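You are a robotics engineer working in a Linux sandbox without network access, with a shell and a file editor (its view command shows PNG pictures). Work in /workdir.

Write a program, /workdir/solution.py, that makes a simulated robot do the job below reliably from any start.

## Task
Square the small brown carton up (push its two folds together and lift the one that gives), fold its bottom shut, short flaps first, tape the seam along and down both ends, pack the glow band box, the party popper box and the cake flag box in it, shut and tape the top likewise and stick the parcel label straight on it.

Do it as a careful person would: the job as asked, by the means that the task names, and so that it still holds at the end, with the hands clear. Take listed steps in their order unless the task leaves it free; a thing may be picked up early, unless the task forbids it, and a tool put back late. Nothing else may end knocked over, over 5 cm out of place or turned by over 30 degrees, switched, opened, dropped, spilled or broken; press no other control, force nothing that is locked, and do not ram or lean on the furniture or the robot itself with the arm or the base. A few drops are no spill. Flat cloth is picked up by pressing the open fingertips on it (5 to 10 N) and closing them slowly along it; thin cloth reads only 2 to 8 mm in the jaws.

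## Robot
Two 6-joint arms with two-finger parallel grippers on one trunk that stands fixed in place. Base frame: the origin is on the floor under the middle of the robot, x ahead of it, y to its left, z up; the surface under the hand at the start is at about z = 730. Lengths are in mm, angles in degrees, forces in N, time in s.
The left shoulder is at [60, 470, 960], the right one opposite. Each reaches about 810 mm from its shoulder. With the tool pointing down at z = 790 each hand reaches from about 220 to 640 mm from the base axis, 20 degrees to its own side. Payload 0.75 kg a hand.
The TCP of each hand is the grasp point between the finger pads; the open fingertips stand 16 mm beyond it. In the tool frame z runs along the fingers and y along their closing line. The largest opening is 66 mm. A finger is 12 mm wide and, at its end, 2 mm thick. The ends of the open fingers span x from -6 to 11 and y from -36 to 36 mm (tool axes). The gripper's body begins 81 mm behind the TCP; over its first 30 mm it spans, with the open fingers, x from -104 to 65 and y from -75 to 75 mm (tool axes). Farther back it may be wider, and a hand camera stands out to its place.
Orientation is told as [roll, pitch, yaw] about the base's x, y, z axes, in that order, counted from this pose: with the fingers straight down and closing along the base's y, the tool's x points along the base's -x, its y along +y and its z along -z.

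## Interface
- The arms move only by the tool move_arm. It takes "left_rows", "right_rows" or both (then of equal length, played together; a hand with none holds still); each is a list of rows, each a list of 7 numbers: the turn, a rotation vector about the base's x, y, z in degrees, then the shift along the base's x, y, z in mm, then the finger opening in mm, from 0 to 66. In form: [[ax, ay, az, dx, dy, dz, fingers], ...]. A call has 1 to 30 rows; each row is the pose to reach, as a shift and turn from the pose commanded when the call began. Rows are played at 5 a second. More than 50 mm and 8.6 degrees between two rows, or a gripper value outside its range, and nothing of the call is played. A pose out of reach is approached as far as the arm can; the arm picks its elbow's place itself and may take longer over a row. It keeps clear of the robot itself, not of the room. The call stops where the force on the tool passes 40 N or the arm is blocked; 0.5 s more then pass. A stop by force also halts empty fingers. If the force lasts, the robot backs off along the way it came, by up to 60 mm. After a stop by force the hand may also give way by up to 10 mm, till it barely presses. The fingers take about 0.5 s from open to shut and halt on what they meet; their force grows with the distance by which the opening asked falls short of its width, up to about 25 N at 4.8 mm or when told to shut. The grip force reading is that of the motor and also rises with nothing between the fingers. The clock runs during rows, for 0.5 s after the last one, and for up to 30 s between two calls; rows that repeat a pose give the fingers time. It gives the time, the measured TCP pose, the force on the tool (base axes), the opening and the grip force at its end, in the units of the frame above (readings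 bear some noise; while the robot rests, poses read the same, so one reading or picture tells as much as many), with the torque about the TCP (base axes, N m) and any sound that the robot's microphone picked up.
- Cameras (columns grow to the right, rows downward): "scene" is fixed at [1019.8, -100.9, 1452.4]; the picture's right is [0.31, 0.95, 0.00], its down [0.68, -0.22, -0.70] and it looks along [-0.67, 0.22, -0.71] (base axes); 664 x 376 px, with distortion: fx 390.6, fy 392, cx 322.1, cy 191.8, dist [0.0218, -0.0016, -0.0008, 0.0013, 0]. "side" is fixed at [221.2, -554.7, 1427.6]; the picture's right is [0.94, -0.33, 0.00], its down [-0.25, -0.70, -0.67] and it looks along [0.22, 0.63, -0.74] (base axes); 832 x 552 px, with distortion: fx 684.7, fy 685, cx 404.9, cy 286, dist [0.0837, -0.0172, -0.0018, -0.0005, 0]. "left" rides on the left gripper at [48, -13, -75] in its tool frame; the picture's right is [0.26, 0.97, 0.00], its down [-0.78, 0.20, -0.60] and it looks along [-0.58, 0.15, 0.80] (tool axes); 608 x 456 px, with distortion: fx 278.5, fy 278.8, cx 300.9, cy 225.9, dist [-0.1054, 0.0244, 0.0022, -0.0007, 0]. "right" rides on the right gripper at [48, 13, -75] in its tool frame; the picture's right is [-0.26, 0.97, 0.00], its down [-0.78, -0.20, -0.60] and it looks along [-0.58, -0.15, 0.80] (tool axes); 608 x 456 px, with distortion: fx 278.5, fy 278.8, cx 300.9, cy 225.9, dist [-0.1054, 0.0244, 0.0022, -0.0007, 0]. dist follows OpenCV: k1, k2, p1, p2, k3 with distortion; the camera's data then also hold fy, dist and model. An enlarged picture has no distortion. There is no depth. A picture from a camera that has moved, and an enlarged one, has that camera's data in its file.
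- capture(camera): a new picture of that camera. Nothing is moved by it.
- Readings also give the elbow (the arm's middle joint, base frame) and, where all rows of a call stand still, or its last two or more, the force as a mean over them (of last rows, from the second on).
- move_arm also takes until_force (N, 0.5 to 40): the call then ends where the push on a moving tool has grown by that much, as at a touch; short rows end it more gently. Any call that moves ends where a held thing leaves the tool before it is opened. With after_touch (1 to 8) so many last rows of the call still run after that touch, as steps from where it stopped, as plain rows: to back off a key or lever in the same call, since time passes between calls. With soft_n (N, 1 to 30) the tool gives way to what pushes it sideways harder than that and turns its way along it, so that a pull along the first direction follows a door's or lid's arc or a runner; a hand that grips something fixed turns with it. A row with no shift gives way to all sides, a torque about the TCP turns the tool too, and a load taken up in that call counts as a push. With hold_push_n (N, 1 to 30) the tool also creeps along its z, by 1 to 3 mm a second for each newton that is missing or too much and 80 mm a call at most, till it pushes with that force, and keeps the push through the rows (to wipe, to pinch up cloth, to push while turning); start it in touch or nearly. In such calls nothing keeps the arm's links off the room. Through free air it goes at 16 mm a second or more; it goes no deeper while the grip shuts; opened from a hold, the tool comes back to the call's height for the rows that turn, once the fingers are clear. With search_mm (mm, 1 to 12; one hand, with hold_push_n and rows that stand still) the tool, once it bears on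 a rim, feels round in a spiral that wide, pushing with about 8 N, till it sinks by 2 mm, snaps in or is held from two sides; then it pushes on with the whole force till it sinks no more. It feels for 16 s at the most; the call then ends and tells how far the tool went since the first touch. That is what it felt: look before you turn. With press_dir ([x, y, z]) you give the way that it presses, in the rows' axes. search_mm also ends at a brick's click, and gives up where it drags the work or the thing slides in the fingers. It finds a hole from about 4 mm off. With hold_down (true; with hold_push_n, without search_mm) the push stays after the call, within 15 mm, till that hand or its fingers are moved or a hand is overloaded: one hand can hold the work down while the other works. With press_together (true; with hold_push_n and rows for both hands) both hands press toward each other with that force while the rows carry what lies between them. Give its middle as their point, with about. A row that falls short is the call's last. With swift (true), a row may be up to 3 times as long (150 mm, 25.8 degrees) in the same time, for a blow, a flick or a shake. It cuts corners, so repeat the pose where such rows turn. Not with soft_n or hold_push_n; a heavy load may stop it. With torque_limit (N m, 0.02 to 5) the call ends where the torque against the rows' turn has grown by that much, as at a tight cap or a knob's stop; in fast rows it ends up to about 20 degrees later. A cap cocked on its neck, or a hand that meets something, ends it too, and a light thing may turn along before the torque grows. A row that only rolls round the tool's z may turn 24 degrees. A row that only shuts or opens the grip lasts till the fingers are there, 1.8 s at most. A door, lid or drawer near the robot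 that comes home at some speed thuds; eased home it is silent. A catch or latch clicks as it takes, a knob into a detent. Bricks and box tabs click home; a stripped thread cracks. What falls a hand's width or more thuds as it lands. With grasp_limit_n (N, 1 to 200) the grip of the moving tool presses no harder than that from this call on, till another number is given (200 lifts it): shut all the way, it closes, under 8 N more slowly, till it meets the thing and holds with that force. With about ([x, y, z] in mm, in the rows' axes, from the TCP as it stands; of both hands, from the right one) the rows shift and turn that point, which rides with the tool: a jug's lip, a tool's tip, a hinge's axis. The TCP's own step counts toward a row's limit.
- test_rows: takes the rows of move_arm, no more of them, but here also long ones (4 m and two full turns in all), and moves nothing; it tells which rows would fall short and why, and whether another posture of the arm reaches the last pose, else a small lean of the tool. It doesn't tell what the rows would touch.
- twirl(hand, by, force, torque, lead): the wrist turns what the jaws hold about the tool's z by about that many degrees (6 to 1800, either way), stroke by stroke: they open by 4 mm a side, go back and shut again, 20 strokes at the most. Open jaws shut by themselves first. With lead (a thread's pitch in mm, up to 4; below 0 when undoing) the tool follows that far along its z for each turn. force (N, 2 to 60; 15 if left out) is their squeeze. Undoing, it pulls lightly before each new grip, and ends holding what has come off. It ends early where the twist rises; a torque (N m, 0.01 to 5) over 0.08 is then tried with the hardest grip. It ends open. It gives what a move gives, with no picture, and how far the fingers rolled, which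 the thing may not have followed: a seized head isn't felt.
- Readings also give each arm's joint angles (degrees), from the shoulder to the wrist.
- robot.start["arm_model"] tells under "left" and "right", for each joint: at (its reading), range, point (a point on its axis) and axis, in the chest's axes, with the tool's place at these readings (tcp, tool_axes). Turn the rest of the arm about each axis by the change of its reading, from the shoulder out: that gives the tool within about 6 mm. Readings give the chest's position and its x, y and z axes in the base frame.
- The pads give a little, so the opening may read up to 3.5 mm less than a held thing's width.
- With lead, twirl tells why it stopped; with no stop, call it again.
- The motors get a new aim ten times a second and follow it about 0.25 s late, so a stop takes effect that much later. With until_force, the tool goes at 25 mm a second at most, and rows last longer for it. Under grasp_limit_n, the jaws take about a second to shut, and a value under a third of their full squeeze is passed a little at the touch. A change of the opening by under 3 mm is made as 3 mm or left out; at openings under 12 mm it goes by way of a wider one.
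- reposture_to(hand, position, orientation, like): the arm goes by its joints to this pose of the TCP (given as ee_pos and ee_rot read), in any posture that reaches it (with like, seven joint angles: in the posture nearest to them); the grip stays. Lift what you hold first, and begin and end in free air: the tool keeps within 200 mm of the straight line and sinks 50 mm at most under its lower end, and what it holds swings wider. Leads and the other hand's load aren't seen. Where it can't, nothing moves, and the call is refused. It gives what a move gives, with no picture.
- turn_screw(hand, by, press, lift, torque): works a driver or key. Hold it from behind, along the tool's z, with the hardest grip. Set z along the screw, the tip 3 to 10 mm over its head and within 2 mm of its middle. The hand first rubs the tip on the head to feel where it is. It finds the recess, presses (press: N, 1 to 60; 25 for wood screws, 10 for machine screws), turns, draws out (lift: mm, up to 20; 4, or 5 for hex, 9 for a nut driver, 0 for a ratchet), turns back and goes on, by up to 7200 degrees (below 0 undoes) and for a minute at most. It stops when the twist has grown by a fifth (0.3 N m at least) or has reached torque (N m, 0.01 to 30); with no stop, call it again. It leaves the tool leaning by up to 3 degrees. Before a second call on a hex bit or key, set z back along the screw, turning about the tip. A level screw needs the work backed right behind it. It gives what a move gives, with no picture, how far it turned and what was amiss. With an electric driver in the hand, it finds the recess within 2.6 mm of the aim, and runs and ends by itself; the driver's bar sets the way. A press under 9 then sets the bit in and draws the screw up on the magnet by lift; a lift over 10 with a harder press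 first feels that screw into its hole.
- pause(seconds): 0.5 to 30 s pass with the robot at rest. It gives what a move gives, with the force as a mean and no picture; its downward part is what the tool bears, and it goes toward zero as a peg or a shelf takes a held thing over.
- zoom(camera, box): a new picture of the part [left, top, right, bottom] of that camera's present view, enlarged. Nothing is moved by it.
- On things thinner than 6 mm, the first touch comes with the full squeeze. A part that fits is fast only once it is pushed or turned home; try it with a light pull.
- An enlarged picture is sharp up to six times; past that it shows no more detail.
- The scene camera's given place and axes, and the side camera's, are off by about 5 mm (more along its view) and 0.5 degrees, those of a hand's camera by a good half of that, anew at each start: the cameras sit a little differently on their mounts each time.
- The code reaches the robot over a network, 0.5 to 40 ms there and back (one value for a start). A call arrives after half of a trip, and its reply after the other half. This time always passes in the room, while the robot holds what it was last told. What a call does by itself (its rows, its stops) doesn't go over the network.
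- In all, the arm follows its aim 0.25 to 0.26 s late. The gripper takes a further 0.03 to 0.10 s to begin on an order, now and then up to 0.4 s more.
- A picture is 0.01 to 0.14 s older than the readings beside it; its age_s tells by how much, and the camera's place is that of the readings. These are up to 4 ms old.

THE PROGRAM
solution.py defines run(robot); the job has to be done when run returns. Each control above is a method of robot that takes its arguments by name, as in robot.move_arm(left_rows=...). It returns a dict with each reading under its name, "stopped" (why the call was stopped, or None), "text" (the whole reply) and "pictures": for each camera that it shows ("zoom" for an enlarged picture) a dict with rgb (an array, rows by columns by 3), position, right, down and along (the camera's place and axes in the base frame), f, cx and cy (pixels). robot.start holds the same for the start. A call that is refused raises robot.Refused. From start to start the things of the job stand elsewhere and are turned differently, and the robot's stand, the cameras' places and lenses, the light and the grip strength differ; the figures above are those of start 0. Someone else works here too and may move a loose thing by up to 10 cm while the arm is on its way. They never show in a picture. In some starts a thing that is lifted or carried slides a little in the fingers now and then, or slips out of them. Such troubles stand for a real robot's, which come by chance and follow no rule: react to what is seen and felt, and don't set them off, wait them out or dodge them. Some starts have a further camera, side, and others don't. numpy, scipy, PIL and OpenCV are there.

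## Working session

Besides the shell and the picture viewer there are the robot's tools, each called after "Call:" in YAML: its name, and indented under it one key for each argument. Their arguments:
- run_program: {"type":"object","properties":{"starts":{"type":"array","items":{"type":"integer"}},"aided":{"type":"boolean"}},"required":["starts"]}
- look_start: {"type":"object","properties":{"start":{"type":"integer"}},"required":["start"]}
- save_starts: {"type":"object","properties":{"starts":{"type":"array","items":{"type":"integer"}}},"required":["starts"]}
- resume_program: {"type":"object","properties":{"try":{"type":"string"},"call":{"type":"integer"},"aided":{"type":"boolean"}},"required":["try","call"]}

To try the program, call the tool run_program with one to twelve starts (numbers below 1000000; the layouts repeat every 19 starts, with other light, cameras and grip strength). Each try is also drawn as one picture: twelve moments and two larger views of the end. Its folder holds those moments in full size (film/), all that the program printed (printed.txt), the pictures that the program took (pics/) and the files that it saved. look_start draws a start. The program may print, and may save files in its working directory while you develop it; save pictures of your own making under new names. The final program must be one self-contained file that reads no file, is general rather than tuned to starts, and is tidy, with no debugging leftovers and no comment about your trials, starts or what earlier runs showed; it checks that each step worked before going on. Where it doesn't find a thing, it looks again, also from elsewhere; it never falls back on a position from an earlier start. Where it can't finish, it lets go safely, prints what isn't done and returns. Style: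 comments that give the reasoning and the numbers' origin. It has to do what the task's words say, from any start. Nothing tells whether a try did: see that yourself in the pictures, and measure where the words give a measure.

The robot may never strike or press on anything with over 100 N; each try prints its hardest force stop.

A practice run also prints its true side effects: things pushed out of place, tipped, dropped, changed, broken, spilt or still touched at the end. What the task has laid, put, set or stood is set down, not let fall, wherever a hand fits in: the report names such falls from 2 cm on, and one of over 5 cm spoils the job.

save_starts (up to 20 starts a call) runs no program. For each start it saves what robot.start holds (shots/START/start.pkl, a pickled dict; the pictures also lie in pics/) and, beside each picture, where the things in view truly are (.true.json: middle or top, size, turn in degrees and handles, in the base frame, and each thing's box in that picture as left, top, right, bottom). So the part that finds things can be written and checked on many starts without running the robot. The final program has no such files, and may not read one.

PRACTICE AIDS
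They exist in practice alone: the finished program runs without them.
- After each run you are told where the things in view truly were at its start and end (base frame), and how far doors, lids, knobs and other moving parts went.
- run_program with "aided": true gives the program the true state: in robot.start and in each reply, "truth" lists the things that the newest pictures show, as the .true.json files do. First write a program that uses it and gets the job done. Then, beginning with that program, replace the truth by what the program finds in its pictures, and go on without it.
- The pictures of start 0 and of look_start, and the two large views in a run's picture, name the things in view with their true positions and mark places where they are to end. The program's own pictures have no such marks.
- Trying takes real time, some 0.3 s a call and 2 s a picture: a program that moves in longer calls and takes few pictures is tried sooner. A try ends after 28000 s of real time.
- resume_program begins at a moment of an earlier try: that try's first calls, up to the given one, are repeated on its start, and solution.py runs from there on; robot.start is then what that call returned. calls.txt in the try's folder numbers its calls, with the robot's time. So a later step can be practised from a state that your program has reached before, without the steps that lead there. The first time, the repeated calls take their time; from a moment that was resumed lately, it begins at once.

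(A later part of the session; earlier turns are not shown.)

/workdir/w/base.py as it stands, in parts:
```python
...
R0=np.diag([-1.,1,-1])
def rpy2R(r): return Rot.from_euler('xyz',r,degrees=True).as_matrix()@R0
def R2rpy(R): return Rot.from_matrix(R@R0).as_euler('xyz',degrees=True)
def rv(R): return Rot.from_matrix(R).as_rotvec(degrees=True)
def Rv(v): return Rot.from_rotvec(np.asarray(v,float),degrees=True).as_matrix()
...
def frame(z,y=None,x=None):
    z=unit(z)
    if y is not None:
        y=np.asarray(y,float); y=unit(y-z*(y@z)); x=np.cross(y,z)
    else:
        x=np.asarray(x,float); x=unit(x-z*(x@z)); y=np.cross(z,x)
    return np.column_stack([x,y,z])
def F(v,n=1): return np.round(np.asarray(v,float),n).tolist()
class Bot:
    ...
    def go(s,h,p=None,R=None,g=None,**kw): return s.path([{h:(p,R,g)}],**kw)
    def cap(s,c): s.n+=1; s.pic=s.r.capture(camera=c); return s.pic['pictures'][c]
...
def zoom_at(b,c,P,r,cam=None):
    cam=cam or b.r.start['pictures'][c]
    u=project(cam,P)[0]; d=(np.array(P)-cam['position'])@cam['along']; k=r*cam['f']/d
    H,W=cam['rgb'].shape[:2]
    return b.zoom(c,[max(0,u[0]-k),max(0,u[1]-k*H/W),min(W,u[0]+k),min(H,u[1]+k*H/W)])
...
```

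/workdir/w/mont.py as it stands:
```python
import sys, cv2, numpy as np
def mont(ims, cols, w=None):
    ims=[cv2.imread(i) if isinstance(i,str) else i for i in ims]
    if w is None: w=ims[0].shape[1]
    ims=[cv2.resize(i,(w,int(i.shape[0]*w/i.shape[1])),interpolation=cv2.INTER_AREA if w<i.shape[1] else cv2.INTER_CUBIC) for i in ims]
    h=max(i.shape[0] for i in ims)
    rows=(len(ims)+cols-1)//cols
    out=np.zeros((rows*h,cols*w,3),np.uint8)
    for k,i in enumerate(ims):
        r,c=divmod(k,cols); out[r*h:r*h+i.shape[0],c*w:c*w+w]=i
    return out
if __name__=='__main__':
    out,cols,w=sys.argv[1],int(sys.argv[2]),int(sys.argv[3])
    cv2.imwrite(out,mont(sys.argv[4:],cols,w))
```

Call:
run_program:
  starts: [0]
  aided: true

```text
start 0: the program ran to its end; ended at 28 s after 30 calls; force stops 0; side effects: none; picture: runs/003_start0/film.png
truly, at the start (base frame, mm): small brown carton middle [415.0, 80.0, 732.0], turned -111.0 degrees; glow band box middle [407.0, -246.0, 757.0], turned -5.0 degrees; small brown carton inside top [373.0, 96.0, 808.0], turned -111.0 degrees; party popper box middle [438.0, 362.0, 760.0], turned -93.0 degrees; cake flag box middle [353.0, 366.0, 755.0], turned -93.0 degrees; parcel label middle [553.0, 355.0, 814.0], turned -93.0 degrees; small brown carton back wall middle [361.0, -60.0, 741.0], turned to 178.0 degrees (shut 90.0, open 0.0); small brown carton right wall middle [348.0, -93.0, 734.0], turned to 2.0 degrees (shut 90.0, open 0.0); small brown carton back bottom flap middle [278.0, -28.0, 741.0], turned to 0.0 degrees (shut 90.0, open 0.0); small brown carton back top flap middle [444.0, -92.0, 741.0], turned to 0.0 degrees (shut 90.0, open 0.0); small brown carton right bottom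 flap middle [269.0, -62.0, 734.0], turned to -0.0 degrees (shut 90.0, open 0.0); small brown carton right top flap middle [427.0, -124.0, 734.0], turned to -0.0 degrees (shut 90.0, open 0.0); order board middle [478.0, 360.0, 734.0], turned -93.0 degrees; label feeder middle [579.0, 354.0, 776.0], turned -93.0 degrees; yellow birthday t-shirt middle [400.0, 619.0, 758.0], its own corners (two of the hem, then the upper outer ends) [[337.0, 637.0, 732.0], [366.0, 550.0, 732.0], [396.0, 523.0, 731.0], [356.0, 701.0, 731.0]], the middle of its top edge [500.0, 598.0, 732.0], 20% lying open; small brown carton front bottom flap middle [332.0, 112.0, 732.0], turned to 0.0 degrees (shut 90.0, open 0.0)
truly, at the end (base frame, mm): small brown carton middle [415.0, 80.0, 732.0], turned -111.0 degrees; glow band box middle [407.0, -246.0, 757.0], turned -5.0 degrees; small brown carton inside top [373.0, 96.0, 808.0], turned -111.0 degrees; party popper box middle [438.0, 362.0, 760.0], turned -93.0 degrees; cake flag box middle [353.0, 366.0, 755.0], turned -93.0 degrees; parcel label middle [553.0, 355.0, 814.0], turned -93.0 degrees; small brown carton back top flap middle [444.0, -92.0, 741.0], turned to 0.0 degrees (shut 90.0, open 0.0); small brown carton right top flap middle [427.0, -124.0, 734.0], turned to -0.0 degrees (shut 90.0, open 0.0); small brown carton back wall middle [361.0, -60.0, 741.0], turned to 178.0 degrees (shut 90.0, open 0.0); small brown carton right wall middle [348.0, -93.0, 734.0], turned to 2.0 degrees (shut 90.0, open 0.0); order board middle [478.0, 360.0, 734.0], turned -93.0 degrees; label feeder middle [579.0, 354.0, 776.0], turned -93.0 degrees; small brown carton back bottom flap middle [278.0, -28.0, 741.0], turned to 0.0 degrees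 (shut 90.0, open 0.0); small brown carton front top flap middle [498.0, 48.0, 732.0], turned to 0.0 degrees (shut 90.0, open 0.0); small brown carton right bottom flap middle [269.0, -62.0, 734.0], turned to -0.0 degrees (shut 90.0, open 0.0); yellow birthday t-shirt middle [400.0, 619.0, 758.0], its own corners (two of the hem, then the upper outer ends) [[337.0, 637.0, 732.0], [366.0, 550.0, 732.0], [396.0, 523.0, 731.0], [356.0, 701.0, 731.0]], the middle of its top edge [500.0, 598.0, 732.0], 20% lying open
truly, parts that move: small brown carton back wall turns from 90 (shut) to 0 (open) degrees: 178 at the start, 178 to 178 on the way, 178 at the end; small brown carton right wall turns from 90 (shut) to 0 (open) degrees: 2 at the start, 2 to 2 on the way, 2 at the end; small brown carton back bottom flap turns from 90 (shut) to 0 (open) degrees: 0 at the start, 0 to 0 on the way, 0 at the end; small brown carton back top flap turns from 90 (shut) to 0 (open) degrees: 0 at the start, 0 to 0 on the way, 0 at the end; small brown carton right bottom flap turns from 90 (shut) to 0 (open) degrees: -0 at the start, -0 to -0 on the way, -0 at the end; small brown carton right top flap turns from 90 (shut) to 0 (open) degrees: -0 at the start, -0 to -0 on the way, -0 at the end; small brown carton front bottom flap turns from 90 (shut) to 0 (open) degrees: 0 at the start, 0 to 0 on the way, 0 at the end; small brown carton left bottom flap turns from 90 (shut) to 0 (open) degrees: 0 at the start, 0 to 0 on the way, 0 at the end
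/workdir/runs/003_start0 ['.link', 'solution.py', 'printed.txt', 'pics'] True
scene [1019.8 -100.9 1452.4]
side [ 221.2 -554.7 1427.6]
#6 v t=4.4 r p=[430.0, -370.6, 911.5] r=[0.8, 14.3, 0.2] e=[0.0, -0.6, 11.5] F=[2.2, 0.5, 3.7] w=66.0 g=0.0 q=[13.0, 19.0, 0.0, 94.0, 4.0, 80.0, 12.0]
{'name': 'red tape gun', 'centre': [454.0, -370.0, 768.0], 'size': [307.0, 125.0, 58.0], 'yaw': -5.0, 'tilt': 0, 'foot_top_z': [739.0, 797.0], 'handles': [[360.0, -379.0, 768.0]]}
#12 v t=9.0 r p=[556.0, -369.8, 888.7] r=[0.8, 17.7, 0.1] e=[-4.0, 0.2, -11.3] F=[21.8, 4.9, 0.3] w=66.0 g=0.0 q=[10.0, 50.0, 0.0, 46.0, 4.0, 102.0, 10.0]
{'name': 'red tape gun', 'centre': [454.0, -370.0, 768.0], 'size': [307.0, 125.0, 58.0], 'yaw': -5.0, 'tilt': 0, 'foot_top_z': [739.0, 797.0], 'handles': [[360.0, -379.0, 768.0]]}
#18 v t=15.4 r p=[480.0, -498.4, 870.8] r=[28.1, -17.8, 65.9] e=[0.0, 1.6, 10.8] F=[4.0, -0.5, 3.4] w=66.0 g=0.1 q=[-14.0, 36.0, 0.0, 79.0, 21.0, 91.0, -88.0]
{'name': 'red tape gun', 'centre': [454.0, -370.0, 768.0], 'size': [307.0, 125.0, 58.0], 'yaw': -5.0, 'tilt': 0, 'foot_top_z': [739.0, 797.0], 'handles': [[360.0, -379.0, 768.0]]}
#24 v t=24.1 r p=[480.2, -250.0, 890.2] r=[-15.3, -19.3, -69.3] e=[0.2, 0.0, 10.2] F=[3.1, 1.8, 3.6] w=66.0 g=0.0 q=[34.0, 42.0, 0.0, 61.0, -15.0, 96.0, 106.0]
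{'name': 'red tape gun', 'centre': [454.0, -370.0, 768.0], 'size': [307.0, 125.0, 58.0], 'yaw': -5.0, 'tilt': 0, 'foot_top_z': [739.0, 797.0], 'handles': [[360.0, -379.0, 768.0]]}
```

```bash
cd /workdir; ls runs/003_start0/pics/*.png; python3 w/mont.py w/m1.png 3 660 runs/003_start0/pics/00[1-3]_zoom.png runs/003_start0/pics/0{07,08,13,14,19,20,25,26}_*.png runs/003_start0/pics/030*.png
```

```text
runs/003_start0/pics/000_left.png
runs/003_start0/pics/000_right.png
runs/003_start0/pics/000_scene.png
runs/003_start0/pics/000_side.png
runs/003_start0/pics/001_zoom.png
runs/003_start0/pics/002_zoom.png
runs/003_start0/pics/003_zoom.png
runs/003_start0/pics/007_right.png
runs/003_start0/pics/008_zoom.png
runs/003_start0/pics/014_right.png
runs/003_start0/pics/015_zoom.png
runs/003_start0/pics/021_right.png
runs/003_start0/pics/022_zoom.png
runs/003_start0/pics/029_right.png
runs/003_start0/pics/030_zoom.png
runs/003_start0/pics/033_right.png
runs/003_start0/pics/034_zoom.png[ WARN:0@0.043] global loadsave.cpp:275 findDecoder imread_('runs/003_start0/pics/013_*.png'): can't open/read file: check file path/integrity
[ WARN:0@0.049] global loadsave.cpp:275 findDecoder imread_('runs/003_start0/pics/019_*.png'): can't open/read file: check file path/integrity
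[ WARN:0@0.049] global loadsave.cpp:275 findDecoder imread_('runs/003_start0/pics/020_*.png'): can't open/read file: check file path/integrity
[ WARN:0@0.049] global loadsave.cpp:275 findDecoder imread_('runs/003_start0/pics/025_*.png'): can't open/read file: check file path/integrity
[ WARN:0@0.049] global loadsave.cpp:275 findDecoder imread_('runs/003_start0/pics/026_*.png'): can't open/read file: check file path/integrity
Traceback (most recent call last):
  File "/workdir/w/mont.py", line 14, in <module>
    cv2.imwrite(out,mont(sys.argv[4:],cols,w))
                    ~~~~^^^^^^^^^^^^^^^^^^^^^
  File "/workdir/w/mont.py", line 5, in mont
    ims=[cv2.resize(i,(w,int(i.shape[0]*w/i.shape[1])),interpolation=cv2.INTER_AREA if w<i.shape[1] else cv2.INTER_CUBIC) for i in ims]
                             ^^^^^^^
AttributeError: 'NoneType' object has no attribute 'shape'
```

View /workdir/w/m1.png

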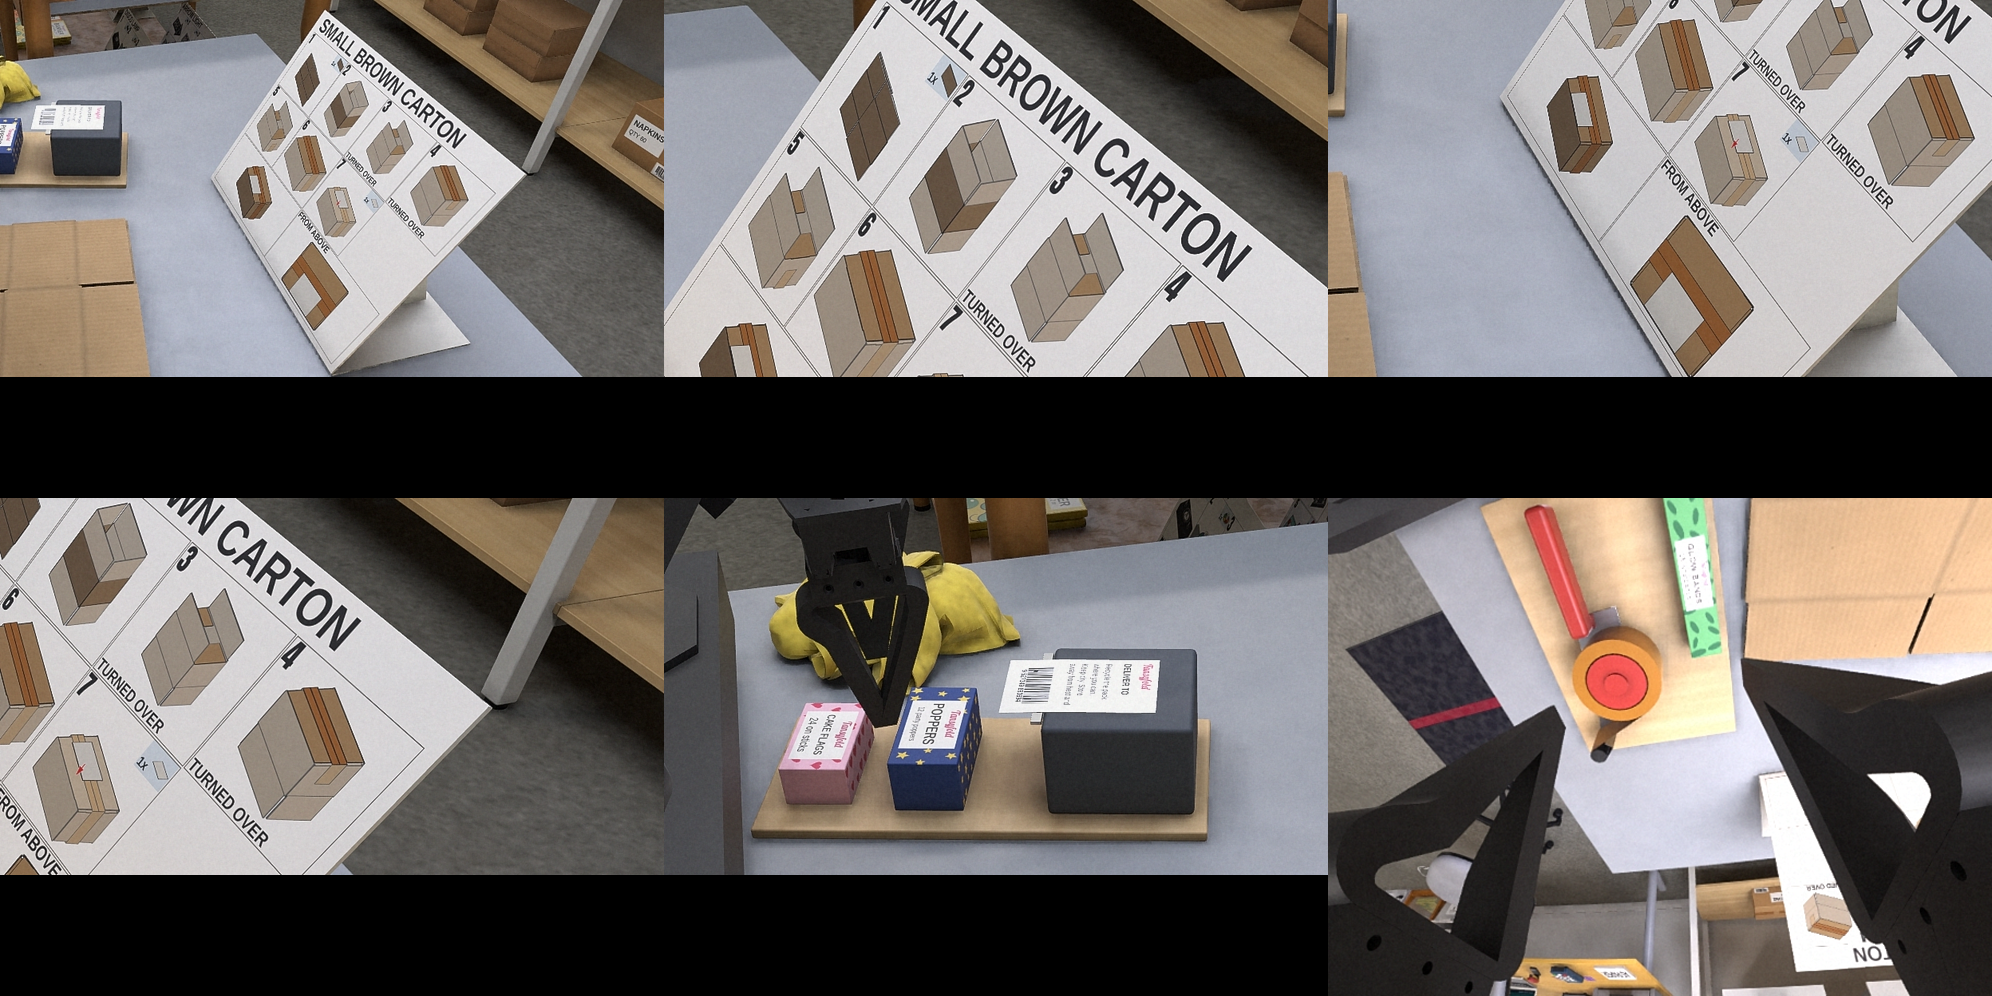

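```bash
cd /workdir; python3 w/mont.py w/m1.png 3 660 runs/003_start0/pics/00[1-3]_zoom.png runs/003_start0/pics/0{07,08,14,22,29,34}_*.png
```

```text
(no output)
```

View /workdir/w/m1.png

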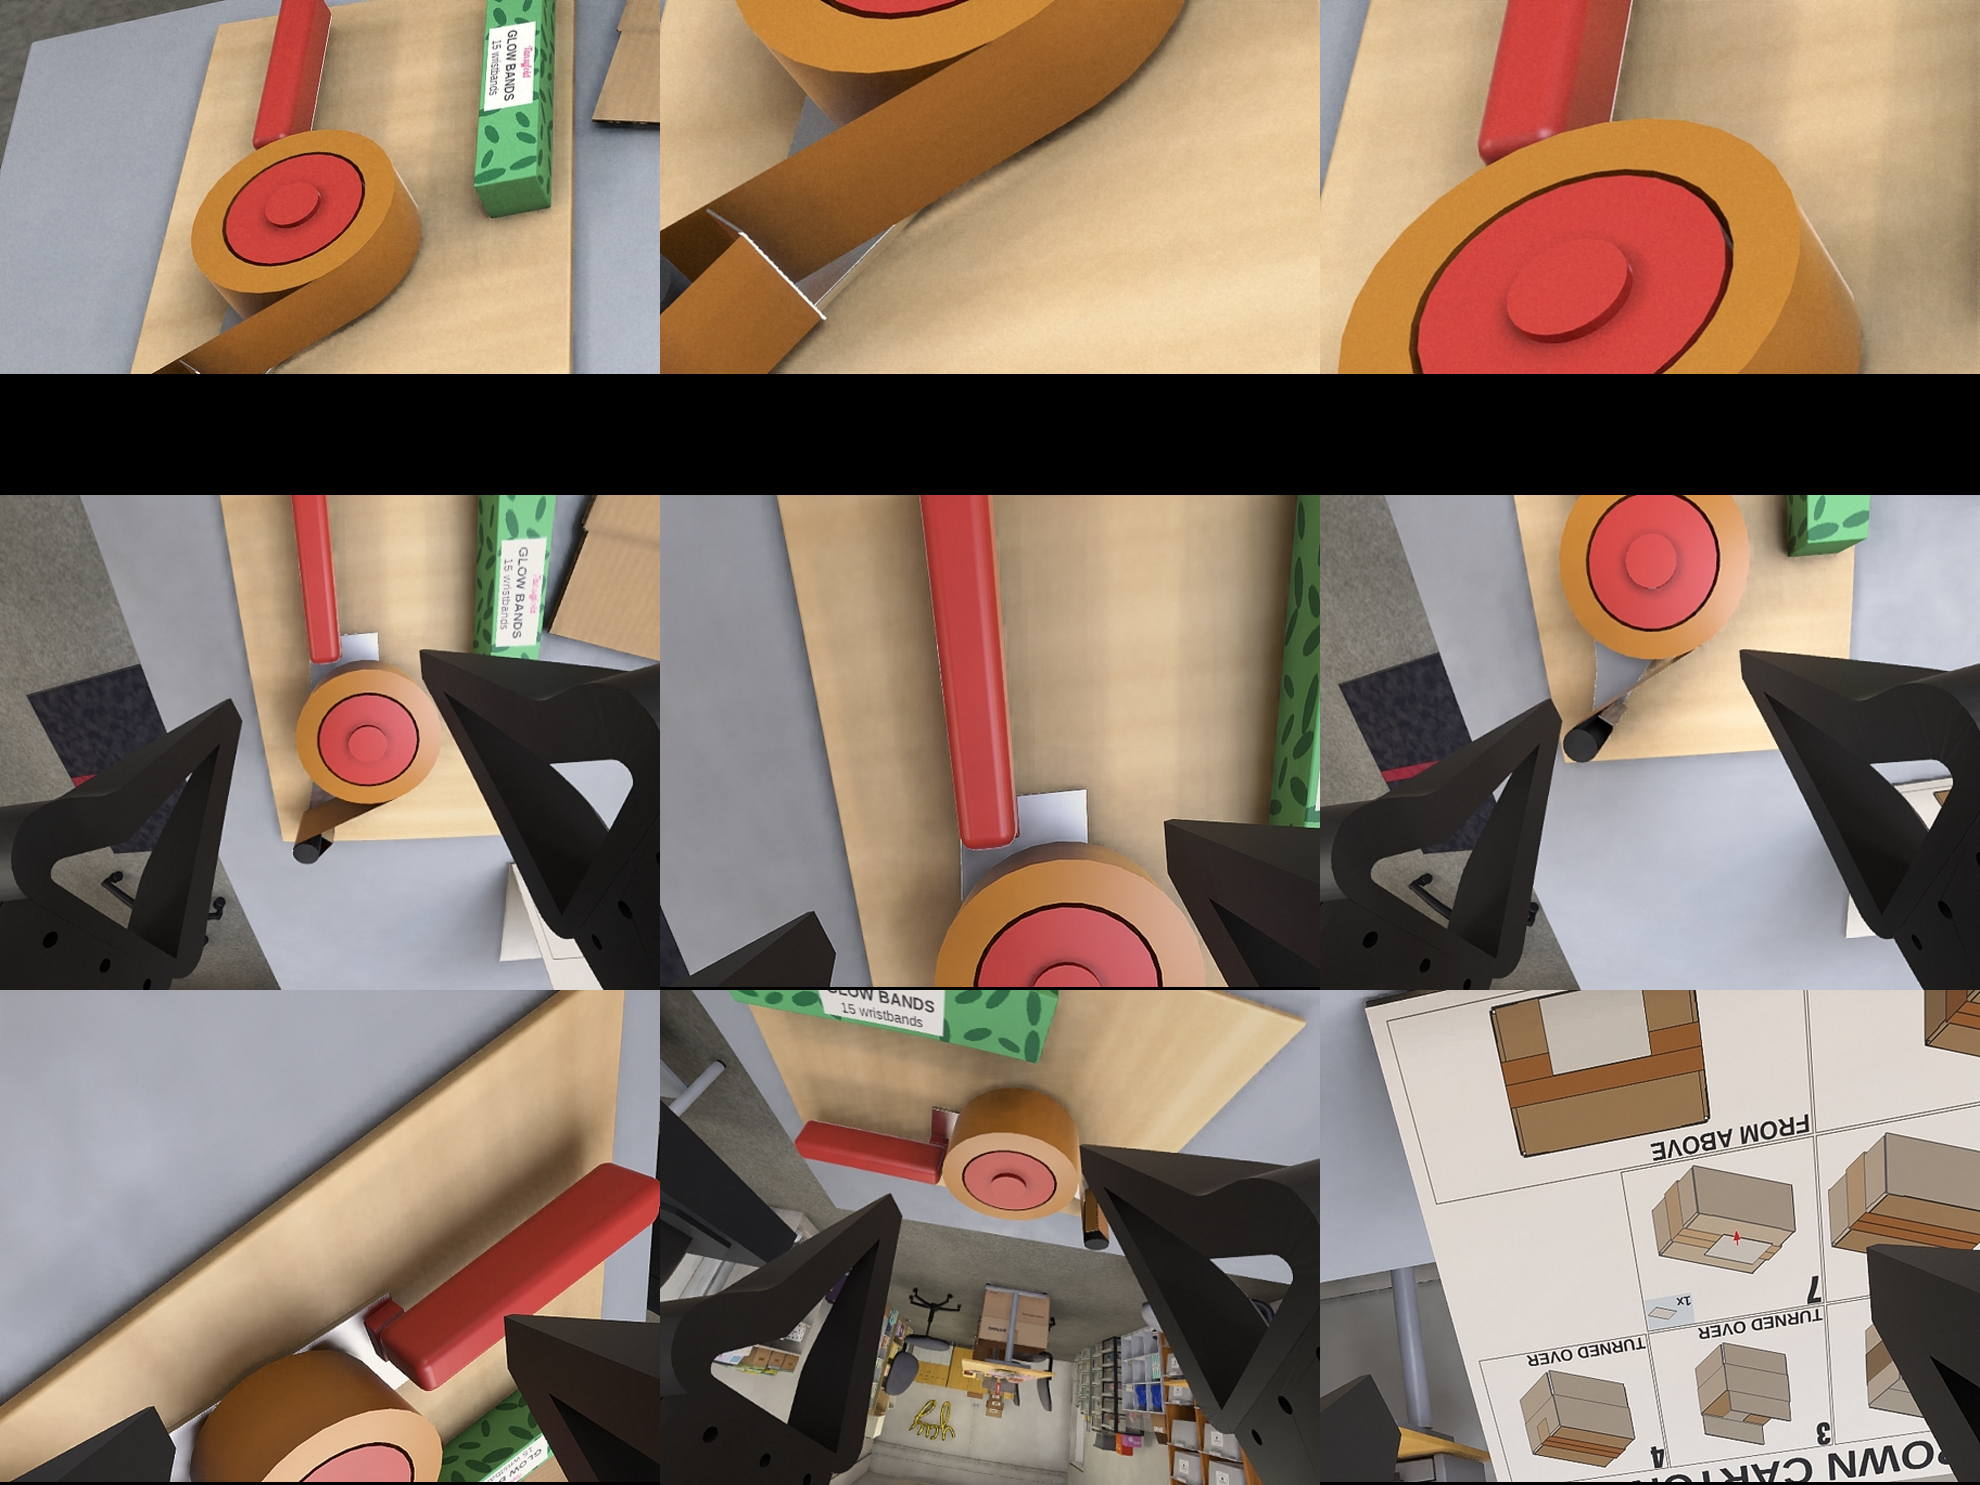

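```bash
cd /workdir; python3 - <<'E'
import pickle, numpy as np
for s in range(0,19,2):
    d=pickle.load(open(f'shots/{s}/start.pkl','rb'))
    print(s,d['chest position'],d['chest axes'][0],d['arm_model']['left']['point'][1],d['arm_model']['right']['range'][1], d['left_ee_pos'],d['right_ee_pos'],[ (c,np.round(p['position']).tolist(),p['rgb'].shape[:2],p['f']) for c,p in d['pictures'].items() if c in('scene','side')], d['pictures']['left']['f'])
E
cat >> w/base.py <<'E'
# ---- kinematics
LIM=np.array([[-175,175],[-104,70],[2,178],[-175,175],[-105,126],[-175,175]],float)
def Rx(a): return Rv([a,0,0])
def Ry(a): return Rv([0,a,0])
def Rz(a): return Rv([0,0,a])
def fk(h,q,full=False):
    sg=1 if h=='right' else -1
    S=np.array([60,-470*sg,960.])
    A=Rz(sg*q[0]); A1=A@Ry(q[1]); E=S+A1@[60,0,300]; A2=A1@Ry(q[2]); W=E+A2@[0,0,300]
    A3=A2@Rz(sg*q[3]); A4=A3@Ry(q[4]); R=A4@Rz(sg*q[5]); p=W+R[:,2]*199.7
    if full: return p,R,[(S,np.array([0,0,sg*1.])),(S,A[:,1]),(E,A[:,1]),(W,sg*A2[:,2]),(W,A3[:,1]),(W,sg*R[:,2])]
    return p,R
def ik(h,p,R,flip=False):
    sg=1 if h=='right' else -1
    W=np.array(p,float)-R[:,2]*199.7-[60,-470*sg,960.]
    a=np.degrees(np.arctan2(W[1],W[0])); r=np.hypot(W[0],W[1]); d=np.linalg.norm(W); L1=np.hypot(60,300)
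    c=(d*d-L1*L1-300**2)/(2*L1*300)
    if c>1: return None
    e=np.degrees(np.arccos(c)); up=np.degrees(np.arctan2(r,W[2])-np.arctan2(300*np.sin(np.radians(e)),L1+300*c))
    q1=up-11.31; q2=e+11.31
    M=(Rz(a)@Ry(q1+q2)).T@R
    b=np.degrees(np.arccos(np.clip(M[2,2],-1,1))); u=np.degrees(np.arctan2(M[1,2],M[0,2])); v=np.degrees(np.arctan2(M[2,1],-M[2,0]))
    if flip: b=-b; u=(u+360)%360-180; v=(v+360)%360-180
    return np.array([sg*a,q1,q2,sg*u,b,sg*v])
def okq(q,m=1): return q is not None and bool(np.all(q>LIM[:,0]+m) and np.all(q<LIM[:,1]-m))
def jq(L,h): return np.delete(np.array(L[h+'_joint angles'],float),2)
def jac(h,q):
    p,R,ax=fk(h,q,True); return np.array([np.r_[np.cross(a,p-o),a] for o,a in ax]).T
E
python3 - <<'E'
exec(open('w/base.py').read())
for s in (0,3,4):
    d=pickle.load(open(f'shots/{s}/start.pkl','rb'))
    for h in('left','right'):
        q=jq(d,h); p,R=fk(h,q); print(F(p-d[h+'_ee_pos']),F(rv(R@rpy2R(d[h+'_ee_rot']).T)),F(ik(h,p,R)-q))
q=[-14.0, 36.0, 79.0, 21.0, 91.0, -88.0]; p,R=fk('right',q); print(p,R2rpy(R))
E
```

```text
0 [-0.1, 0.0, 959.9] [1.0, -0.0004, 0.0] [60.0, 470.0, 0.0] [-104.0, 70.0] [420.3, 431.0, 1000.7] [348.4, -60.2, 991.2] [('scene', [1020.0, -101.0, 1452.0], (376, 664), 390.6), ('side', [221.0, -555.0, 1428.0], (552, 832), 684.7)] 278.5
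2 [0.1, -0.1, 959.9] [1.0, -0.0004, 0.0] [60.0, 470.0, 0.0] [-104.0, 70.0] [364.3, 323.2, 1053.4] [287.6, -34.4, 994.7] [('scene', [486.0, 1008.0, 1666.0], (376, 664), 508.4), ('side', [1182.0, 292.0, 1892.0], (552, 832), 750.2)] 278.5
4 [-0.0, 0.3, 959.8] [1.0, -0.0004, 0.0] [60.0, 470.0, 0.0] [-104.0, 70.0] [332.1, 323.9, 1054.6] [290.1, 4.9, 1038.0] [('scene', [288.0, -618.0, 1371.0], (376, 664), 423.4), ('side', [36.0, 1048.0, 1562.0], (552, 832), 750.2)] 278.5
6 [0.0, -0.2, 960.1] [1.0, 0.0, 0.0] [60.0, 470.0, 0.0] [-104.0, 70.0] [396.3, 374.6, 1068.5] [289.7, -13.5, 1053.7] [('scene', [225.0, -623.0, 1565.0], (376, 664), 473.3), ('side', [48.0, 455.0, 1632.0], (552, 832), 668.1)] 278.5
8 [0.1, 0.0, 959.8] [1.0, 0.0, 0.0] [60.0, 470.0, 0.0] [-104.0, 70.0] [428.2, 359.9, 1047.4] [288.7, -29.9, 1067.6] [('scene', [-141.0, 488.0, 1431.0], (376, 664), 485.6), ('side', [-145.0, 1201.0, 1875.0], (552, 832), 750.2)] 278.5
10 [-0.1, 0.2, 960.1] [1.0, -0.0004, 0.0] [60.0, 470.0, 0.0] [-104.0, 70.0] [324.5, 264.3, 1070.1] [289.4, 1.4, 996.6] [('scene', [-93.0, -227.0, 1552.0], (376, 664), 421.2), ('side', [-537.0, -485.0, 2100.0], (552, 832), 750.2)] 278.5
12 [0.1, 0.0, 960.0] [1.0, -0.0004, 0.0] [60.0, 470.0, 0.0] [-104.0, 70.0] [349.0, 309.5, 1007.9] [289.1, 9.8, 978.3] [('scene', [216.0, -580.0, 1384.0], (376, 664), 426.5), ('side', [996.0, 424.0, 1385.0], (552, 832), 642.8)] 278.5
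14 [-0.0, -0.0, 959.9] [1.0, 0.0, 0.0] [60.0, 470.0, 0.0] [-104.0, 70.0] [341.6, 288.2, 1023.1] [353.1, -24.1, 970.0] [('scene', [326.0, 1122.0, 1520.0], (376, 664), 508.4), ('side', [-170.0, 1217.0, 1892.0], (552, 832), 750.2)] 278.5
16 [-0.1, 0.1, 960.0] [1.0, 0.0, 0.0] [60.0, 470.0, 0.0] [-104.0, 70.0] [430.5, 351.3, 1029.7] [285.6, -50.2, 1028.4] [('scene', [235.0, 1071.0, 1467.0], (376, 664), 508.4), ('side', [1308.0, 192.0, 1653.0], (552, 832), 750.2)] 278.5
18 [0.0, -0.0, 960.0] [1.0, -0.0004, 0.0] [60.0, 470.0, 0.0] [-104.0, 70.0] [455.9, 391.0, 1036.3] [289.4, -7.4, 988.1] [('scene', [422.0, -465.0, 1592.0], (376, 664), 336.3), ('side', [-216.0, 820.0, 2181.0], (552, 832), 750.2)] 278.5
[-0.0, 0.2, -0.4] [0.1, 0.1, -0.0] [-0.0, -0.0, 0.0, -0.0, 0.0, 0.0]
[-0.3, 0.8, 0.1] [0.0, 0.1, 0.1] [0.0, -0.0, 0.0, 0.0, 0.0, 0.0]
[0.1, -0.1, -0.2] [0.1, 0.1, -0.0] [0.0, -0.0, 0.0, 0.0, 0.0, 0.0]
[0.0, 0.5, -0.3] [0.0, 0.1, 0.1] [-0.0, -0.0, 0.0, -0.0, 0.0, -0.0]
[0.0, -0.2, 0.5] [-0.0, -0.0, 0.0] [-0.0, -0.0, 0.0, 0.0, -0.0, -0.0]
[-0.2, 0.6, -0.4] [-0.0, 0.0, 0.1] [-0.0, -0.0, 0.0, -0.0, 0.0, -0.0]
[ 479.8194758  -500.92700804  873.18275907] [ 28.13268602 -18.01895068  64.92053419]
```

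```bash
cd /workdir; cat > w/e2.py <<'E'
def feasible(b,h,p,R):
    p0,R_0=b.cmd[h]; qp=None
    for t in np.linspace(0,1,25):
        q=ik(h,p0+t*(p-p0),Rv(t*rv(R@R_0.T))@R_0)
        if not okq(q,6) or q[4]<15 or q[2]<22: return False
        if qp is not None and np.abs(q-qp).max()>25: return False
        qp=q
    return True
def run(robot):
    b=Bot(robot); rng=np.random.default_rng(1); log=[]
    def rec(h,pic=None):
        L={k:v for k,v in b.last.items() if k not in('pictures','text','truth')}
        log.append(dict(h=h,cmd=[np.array(x) for x in b.cmd[h]],L=L,n=b.n,pic=pic))
    for P in ([430,-350,750],[400,0,740],[450,350,760],[650,0,850]):
        zoom_at(b,'scene',P,250)
    for h,sg in(('right',-1),('left',1)):
        o='left' if h=='right' else 'right'
        b.go(o,[330,-sg*480,1050],R0)
        k=0
        while k<32:
            p=np.array([rng.uniform(300,480),sg*rng.uniform(-60,380),rng.uniform(850,1000)])
            if abs(p[1])>200: p[2]=max(p[2],900)
            az=np.arctan2(p[1]-sg*470,p[0]-60)+rng.uniform(-.6,.6); tl=np.radians(rng.uniform(-10,55))
            z=[np.sin(tl)*np.cos(az),np.sin(tl)*np.sin(az),-np.cos(tl)]
            R=frame(z,x=[-np.cos(az),-np.sin(az),-np.tan(tl)])@Rz(rng.choice([0,0,90,-90,160,-160])+rng.uniform(-30,30))
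            if not feasible(b,h,p,R): continue
            b.go(h,p,R); k+=1
            if b.last['stopped']: print(b.last['text'])
            b.go(h); b.cap(h); rec(h,b.n)
    pickle.dump(log,open('log.pkl','wb'))
    print(b.last['text'])
E
cat w/base.py w/e2.py > solution.py
```

```text
(no output)
```

Call:
run_program:
  starts: [0]

```text
start 0: the program ran to its end; ended at 245 s after 198 calls; force stops 0; side effects: none; picture: runs/004_start0/film.png
truly, at the start (base frame, mm): small brown carton middle [415.0, 80.0, 732.0], turned -111.0 degrees; glow band box middle [407.0, -246.0, 757.0], turned -5.0 degrees; small brown carton inside top [373.0, 96.0, 808.0], turned -111.0 degrees; party popper box middle [438.0, 362.0, 760.0], turned -93.0 degrees; cake flag box middle [353.0, 366.0, 755.0], turned -93.0 degrees; parcel label middle [553.0, 355.0, 814.0], turned -93.0 degrees; small brown carton back wall middle [361.0, -60.0, 741.0], turned to 178.0 degrees (shut 90.0, open 0.0); small brown carton right wall middle [348.0, -93.0, 734.0], turned to 2.0 degrees (shut 90.0, open 0.0); small brown carton back bottom flap middle [278.0, -28.0, 741.0], turned to 0.0 degrees (shut 90.0, open 0.0); small brown carton back top flap middle [444.0, -92.0, 741.0], turned to 0.0 degrees (shut 90.0, open 0.0); small brown carton right bottom flap middle [269.0, -62.0, 734.0], turned to -0.0 degrees (shut 90.0, open 0.0); small brown carton right top flap middle [427.0, -124.0, 734.0], turned to -0.0 degrees (shut 90.0, open 0.0); order board middle [478.0, 360.0, 734.0], turned -93.0 degrees; label feeder middle [579.0, 354.0, 776.0], turned -93.0 degrees; yellow birthday t-shirt middle [400.0, 619.0, 758.0], its own corners (two of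 the hem, then the upper outer ends) [[337.0, 637.0, 732.0], [366.0, 550.0, 732.0], [396.0, 523.0, 731.0], [356.0, 701.0, 731.0]], the middle of its top edge [500.0, 598.0, 732.0], 20% lying open; small brown carton front bottom flap middle [332.0, 112.0, 732.0], turned to 0.0 degrees (shut 90.0, open 0.0)
truly, at the end (base frame, mm): small brown carton middle [415.0, 80.0, 732.0], turned -111.0 degrees; glow band box middle [407.0, -246.0, 757.0], turned -5.0 degrees; small brown carton inside top [373.0, 96.0, 808.0], turned -111.0 degrees; party popper box middle [438.0, 362.0, 760.0], turned -93.0 degrees; cake flag box middle [353.0, 366.0, 755.0], turned -93.0 degrees; parcel label middle [553.0, 355.0, 814.0], turned -93.0 degrees; small brown carton right top flap middle [427.0, -124.0, 734.0], turned to -0.0 degrees (shut 90.0, open 0.0); small brown carton back top flap middle [444.0, -92.0, 741.0], turned to 0.0 degrees (shut 90.0, open 0.0); label feeder middle [579.0, 354.0, 776.0], turned -93.0 degrees; order board middle [478.0, 360.0, 734.0], turned -93.0 degrees; small brown carton right wall middle [348.0, -93.0, 734.0], turned to 2.0 degrees (shut 90.0, open 0.0); red tape gun middle [454.0, -370.0, 768.0], turned -5.0 degrees; tape gun board middle [459.0, -341.0, 734.0], turned -95.0 degrees; small brown carton back wall middle [361.0, -60.0, 741.0], turned to 178.0 degrees (shut 90.0, open 0.0); small brown carton right bottom flap middle [269.0, -62.0, 734.0], turned to -0.0 degrees (shut 90.0, open 0.0); small brown carton back bottom flap middle [278.0, -28.0, 741.0], turned to 0.0 degrees (shut 90.0, open 0.0)
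truly, parts that move: small brown carton back wall turns from 90 (shut) to 0 (open) degrees: 178 at the start, 178 to 178 on the way, 178 at the end; small brown carton right wall turns from 90 (shut) to 0 (open) degrees: 2 at the start, 2 to 2 on the way, 2 at the end; small brown carton back bottom flap turns from 90 (shut) to 0 (open) degrees: 0 at the start, 0 to 0 on the way, 0 at the end; small brown carton back top flap turns from 90 (shut) to 0 (open) degrees: 0 at the start, 0 to 0 on the way, 0 at the end; small brown carton right bottom flap turns from 90 (shut) to 0 (open) degrees: -0 at the start, -0 to -0 on the way, -0 at the end; small brown carton right top flap turns from 90 (shut) to 0 (open) degrees: -0 at the start, -0 to -0 on the way, -0 at the end; small brown carton front bottom flap turns from 90 (shut) to 0 (open) degrees: 0 at the start, 0 to 0 on the way, 0 at the end; small brown carton left wall turns from 90 (shut) to 0 (open) degrees: 2 at the start, 2 to 2 on the way, 2 at the end
clock: 245.3
left_ee_pos: [461.2, 366.2, 958.7]
left_ee_rot: [0.8, 5.7, -158.5]
left_contact_force: [-8.9, 2.0, -2.0]
left_mean force: [-8.79, 2.22, -2.21]
left_moment: [-0.11, -0.19, 0.01]
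left_width: 66.0
left_gripper_force: 0.0
left_joint angles: [15.9, 9.9, 0.0, 97.2, -3.1, 67.9, -141.6]
left_elbow: [166.0, 440.0, 1245.1]
right_ee_pos: [450.5, -193.1, 909.9]
right_ee_rot: [8.3, 17.4, -138.9]
right_contact_force: [0.0, -0.2, -0.1]
right_mean force: [-0.21, 0.09, -0.12]
right_moment: [0.01, 0.0, -0.01]
right_width: 66.0
right_gripper_force: 0.0
right_joint angles: [38.5, 17.5, 0.0, 98.1, -10.3, 47.1, -175.5]
right_elbow: [175.1, -378.1, 1228.0]
left joints allow a turn about the tool's z of: [30.0, -310.0]
chest position: [-0.1, 0.0, 959.9]
chest axes: [[1.0, 0.0, 0.0], [0.0, 1.0, 0.0], [0.0, 0.0, 1.0]]
```

```bash
cd /workdir; cat > w/an1.py <<'E'
exec(open('w/base.py').read())
np.set_printoptions(linewidth=200,suppress=True,precision=2)
log=pickle.load(open('runs/004_start0/log.pkl','rb'))
for h in('right','left'):
    prev=None
    for e in log:
        if e['h']!=h: continue
        L=e['L']; q=jq(L,h); qc=ik(h,*e['cmd']); J=jac(h,q)
        tau=J[:3].T@np.array(L[h+'_mean force'])/1000+J[3:].T@np.array(L[h+'_moment'])
        dq=np.zeros(6) if prev is None else qc-prev; prev=qc
        print(h[0],np.sign(dq).astype(int),qc-q,tau,F(L[h+'_ee_pos']-e['cmd'][0]))
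E
python3 w/an1.py | awk 'NR<=20 || NR>54'
```

```text
r [0 0 0 0 0 0] [ 0.19  0.13 -0.29  0.38 -0.53 -0.26] [-0.06  0.16 -2.83  0.21 -1.46  0.02] [-2.0, -3.3, -0.8]
r [-1  1 -1  1  1 -1] [ 0.29  0.41 -0.39  0.27 -1.46 -0.55] [ 1.67 -0.31  2.46 -0.58  1.31 -0.07] [-4.5, -2.2, 2.0]
r [ 1  1 -1 -1  1  1] [ 0.75  0.1   0.62 -1.66 -2.21  1.36] [ 0.53  1.    3.71 -0.31  2.   -0.01] [-1.1, -2.5, 4.2]
r [-1 -1  1 -1  1  1] [ 0.14 -0.9   0.07 -1.02 -0.42  1.48] [0.23 2.61 2.15 0.46 0.21 0.04] [-2.1, 0.1, -8.1]
r [ 1 -1  1  1  1  1] [-0.26 -0.64  0.98  0.9  -0.6  -0.7 ] [-0.13 -0.05 -2.97 -0.17 -1.94 -0.03] [2.6, 0.7, 1.0]
r [-1  1  1  1 -1  1] [-0.51  1.11  1.9   7.48 -2.33 -7.49] [ 0.01 -1.6  -1.94  0.13 -0.32 -0.1 ] [1.2, 0.1, 10.7]
r [ 1  1 -1  1 -1 -1] [-0.65  0.79  1.01  9.3   0.58 -9.84] [ 0.63 -0.43  2.33 -0.36  0.8  -0.04] [-1.0, -1.4, 3.4]
r [ 1  1 -1 -1  1 -1] [ 0.07  0.67 -0.41 -0.03  0.34  0.09] [ 0.3  -1.31 -2.25 -0.22 -0.82  0.07] [-0.4, -0.9, 4.6]
r [-1 -1  1 -1 -1 -1] [-0.21 -0.89  2.37 -5.42 -3.78  5.35] [ 0.63  0.13 -2.88 -0.17 -1.34  0.05] [-0.9, 1.1, -0.8]
r [ 1 -1  1  1  1  1] [ 0.36  0.09  0.83 -1.11 -1.43  1.65] [ 0.21 -0.25 -2.98 -0.03 -1.48 -0.05] [-0.7, 0.5, 3.4]
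r [ 1  1 -1 -1 -1 -1] [ 0.74  0.59  0.86 -2.67 -2.98  2.76] [-0.21  0.91  3.54  0.06  1.72  0.01] [-1.0, -4.0, 6.2]
r [-1 -1 -1 -1 -1  1] [ 0.83  1.22 -0.88 -1.38  1.94  2.57] [-0.88 -0.86  1.83  0.33  0.56  0.05] [-1.0, -3.8, 3.7]
r [ 1  1 -1  1  1 -1] [ 0.77  0.02  0.59 -1.08 -1.31  0.66] [-0.12  1.63  4.24 -0.13  2.58  0.03] [0.7, -3.3, 3.8]
r [-1  1 -1 -1 -1 -1] [-0.12 -2.15  4.56 -0.67 -4.86 -0.07] [-0.01  0.89  2.58  0.05  2.33  0.02] [-3.0, 1.8, 4.0]
r [-1 -1  1 -1 -1 -1] [-2.08  1.02  1.17 -9.14 -0.64  8.11] [ 1.28  0.44 -2.08 -0.45 -0.5   0.08] [-0.1, 1.4, 6.0]
r [-1  1 -1  1  1 -1] [-0.03 -0.2   2.08  0.94 -4.14 -0.4 ] [ 0.68  1.02  3.73 -0.18  1.91 -0.08] [-3.0, -1.7, 5.3]
r [ 1  1 -1  1  1 -1] [ 0.2   0.15  1.47  1.28 -3.84 -1.32] [ 0.86  1.11  3.94 -0.26  2.34  0.  ] [-2.4, -4.8, 5.8]
r [ 1 -1 -1 -1 -1 -1] [-0.25 -0.86  2.55 -0.38 -4.29  0.59] [-0.5   0.1   1.89  0.22  1.59  0.08] [-1.0, -3.0, 0.9]
r [ 1 -1  1  1 -1  1] [ 0.41 -0.96 -0.31 -1.1  -0.02  1.37] [-0.22 -0.03 -3.51 -0.06 -2.11 -0.04] [-0.9, -3.4, -10.3]
r [-1 -1  1  1 -1  1] [-0.74 -0.16  0.36  6.49  0.55 -7.12] [ 0.07  2.37  2.08 -0.28  0.14  0.08] [-4.4, -0.3, -6.9]
l [-1 -1  1 -1  1  1] [ 0.1  -0.8   0.15 -0.63  0.37  0.61] [ 0.02 -0.06 -2.62  0.19 -1.87  0.05] [0.6, -2.2, -3.6]
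l [ 1  1  1 -1 -1  1] [-0.04  0.04  0.84  0.54 -2.65  0.05] [-0.28  0.51  2.85 -0.1   1.72 -0.  ] [-2.8, 3.8, 2.4]
l [ 1  1 -1 -1 -1 -1] [-0.12  0.12 -0.6   0.03 -1.18 -0.24] [-1.13 -0.73  1.68  0.48  1.25  0.09] [0.1, 5.9, -0.4]
l [-1 -1 -1  1  1 -1] [ 0.35  0.88 -0.59 -0.61  0.19  0.62] [0.16 0.64 2.97 0.2  1.45 0.01] [-2.0, 1.7, 2.6]
l [-1 -1  1 -1 -1 -1] [ 0.01 -1.8   1.75 -0.33 -2.93  0.37] [ 0.48  0.33 -2.14  0.01 -1.26 -0.07] [-1.2, 1.0, -4.3]
l [ 1  1 -1 -1 -1  1] [ 0.15  0.44  0.5  -5.52 -1.28  5.63] [-1.   -0.61  1.8   0.31  1.2   0.08] [0.1, 5.2, 1.1]
l [-1  1 -1  1  1  1] [ 0.14  0.02 -0.33 -0.55 -0.08  0.35] [ 0.6   1.87  3.75  0.09  2.94 -0.05] [-1.0, 0.7, -1.6]
l [-1 -1  1 -1 -1  1] [ 0.57 -0.9   0.14 -2.64  0.66  3.32] [ 0.92  0.71 -2.16 -0.15 -0.94  0.07] [-1.3, 2.3, -8.1]
l [ 1  1 -1  1 -1 -1] [ 0.15  0.98 -0.33 -0.18 -0.06  0.37] [-0.28 -1.6  -1.61 -0.02 -0.42  0.03] [0.1, 1.6, 5.1]
l [-1  1 -1  1  1 -1] [-0.02 -0.6   1.3  -0.75 -2.47  0.35] [0.01 0.72 3.06 0.15 1.63 0.03] [-3.2, -1.4, 2.0]
```

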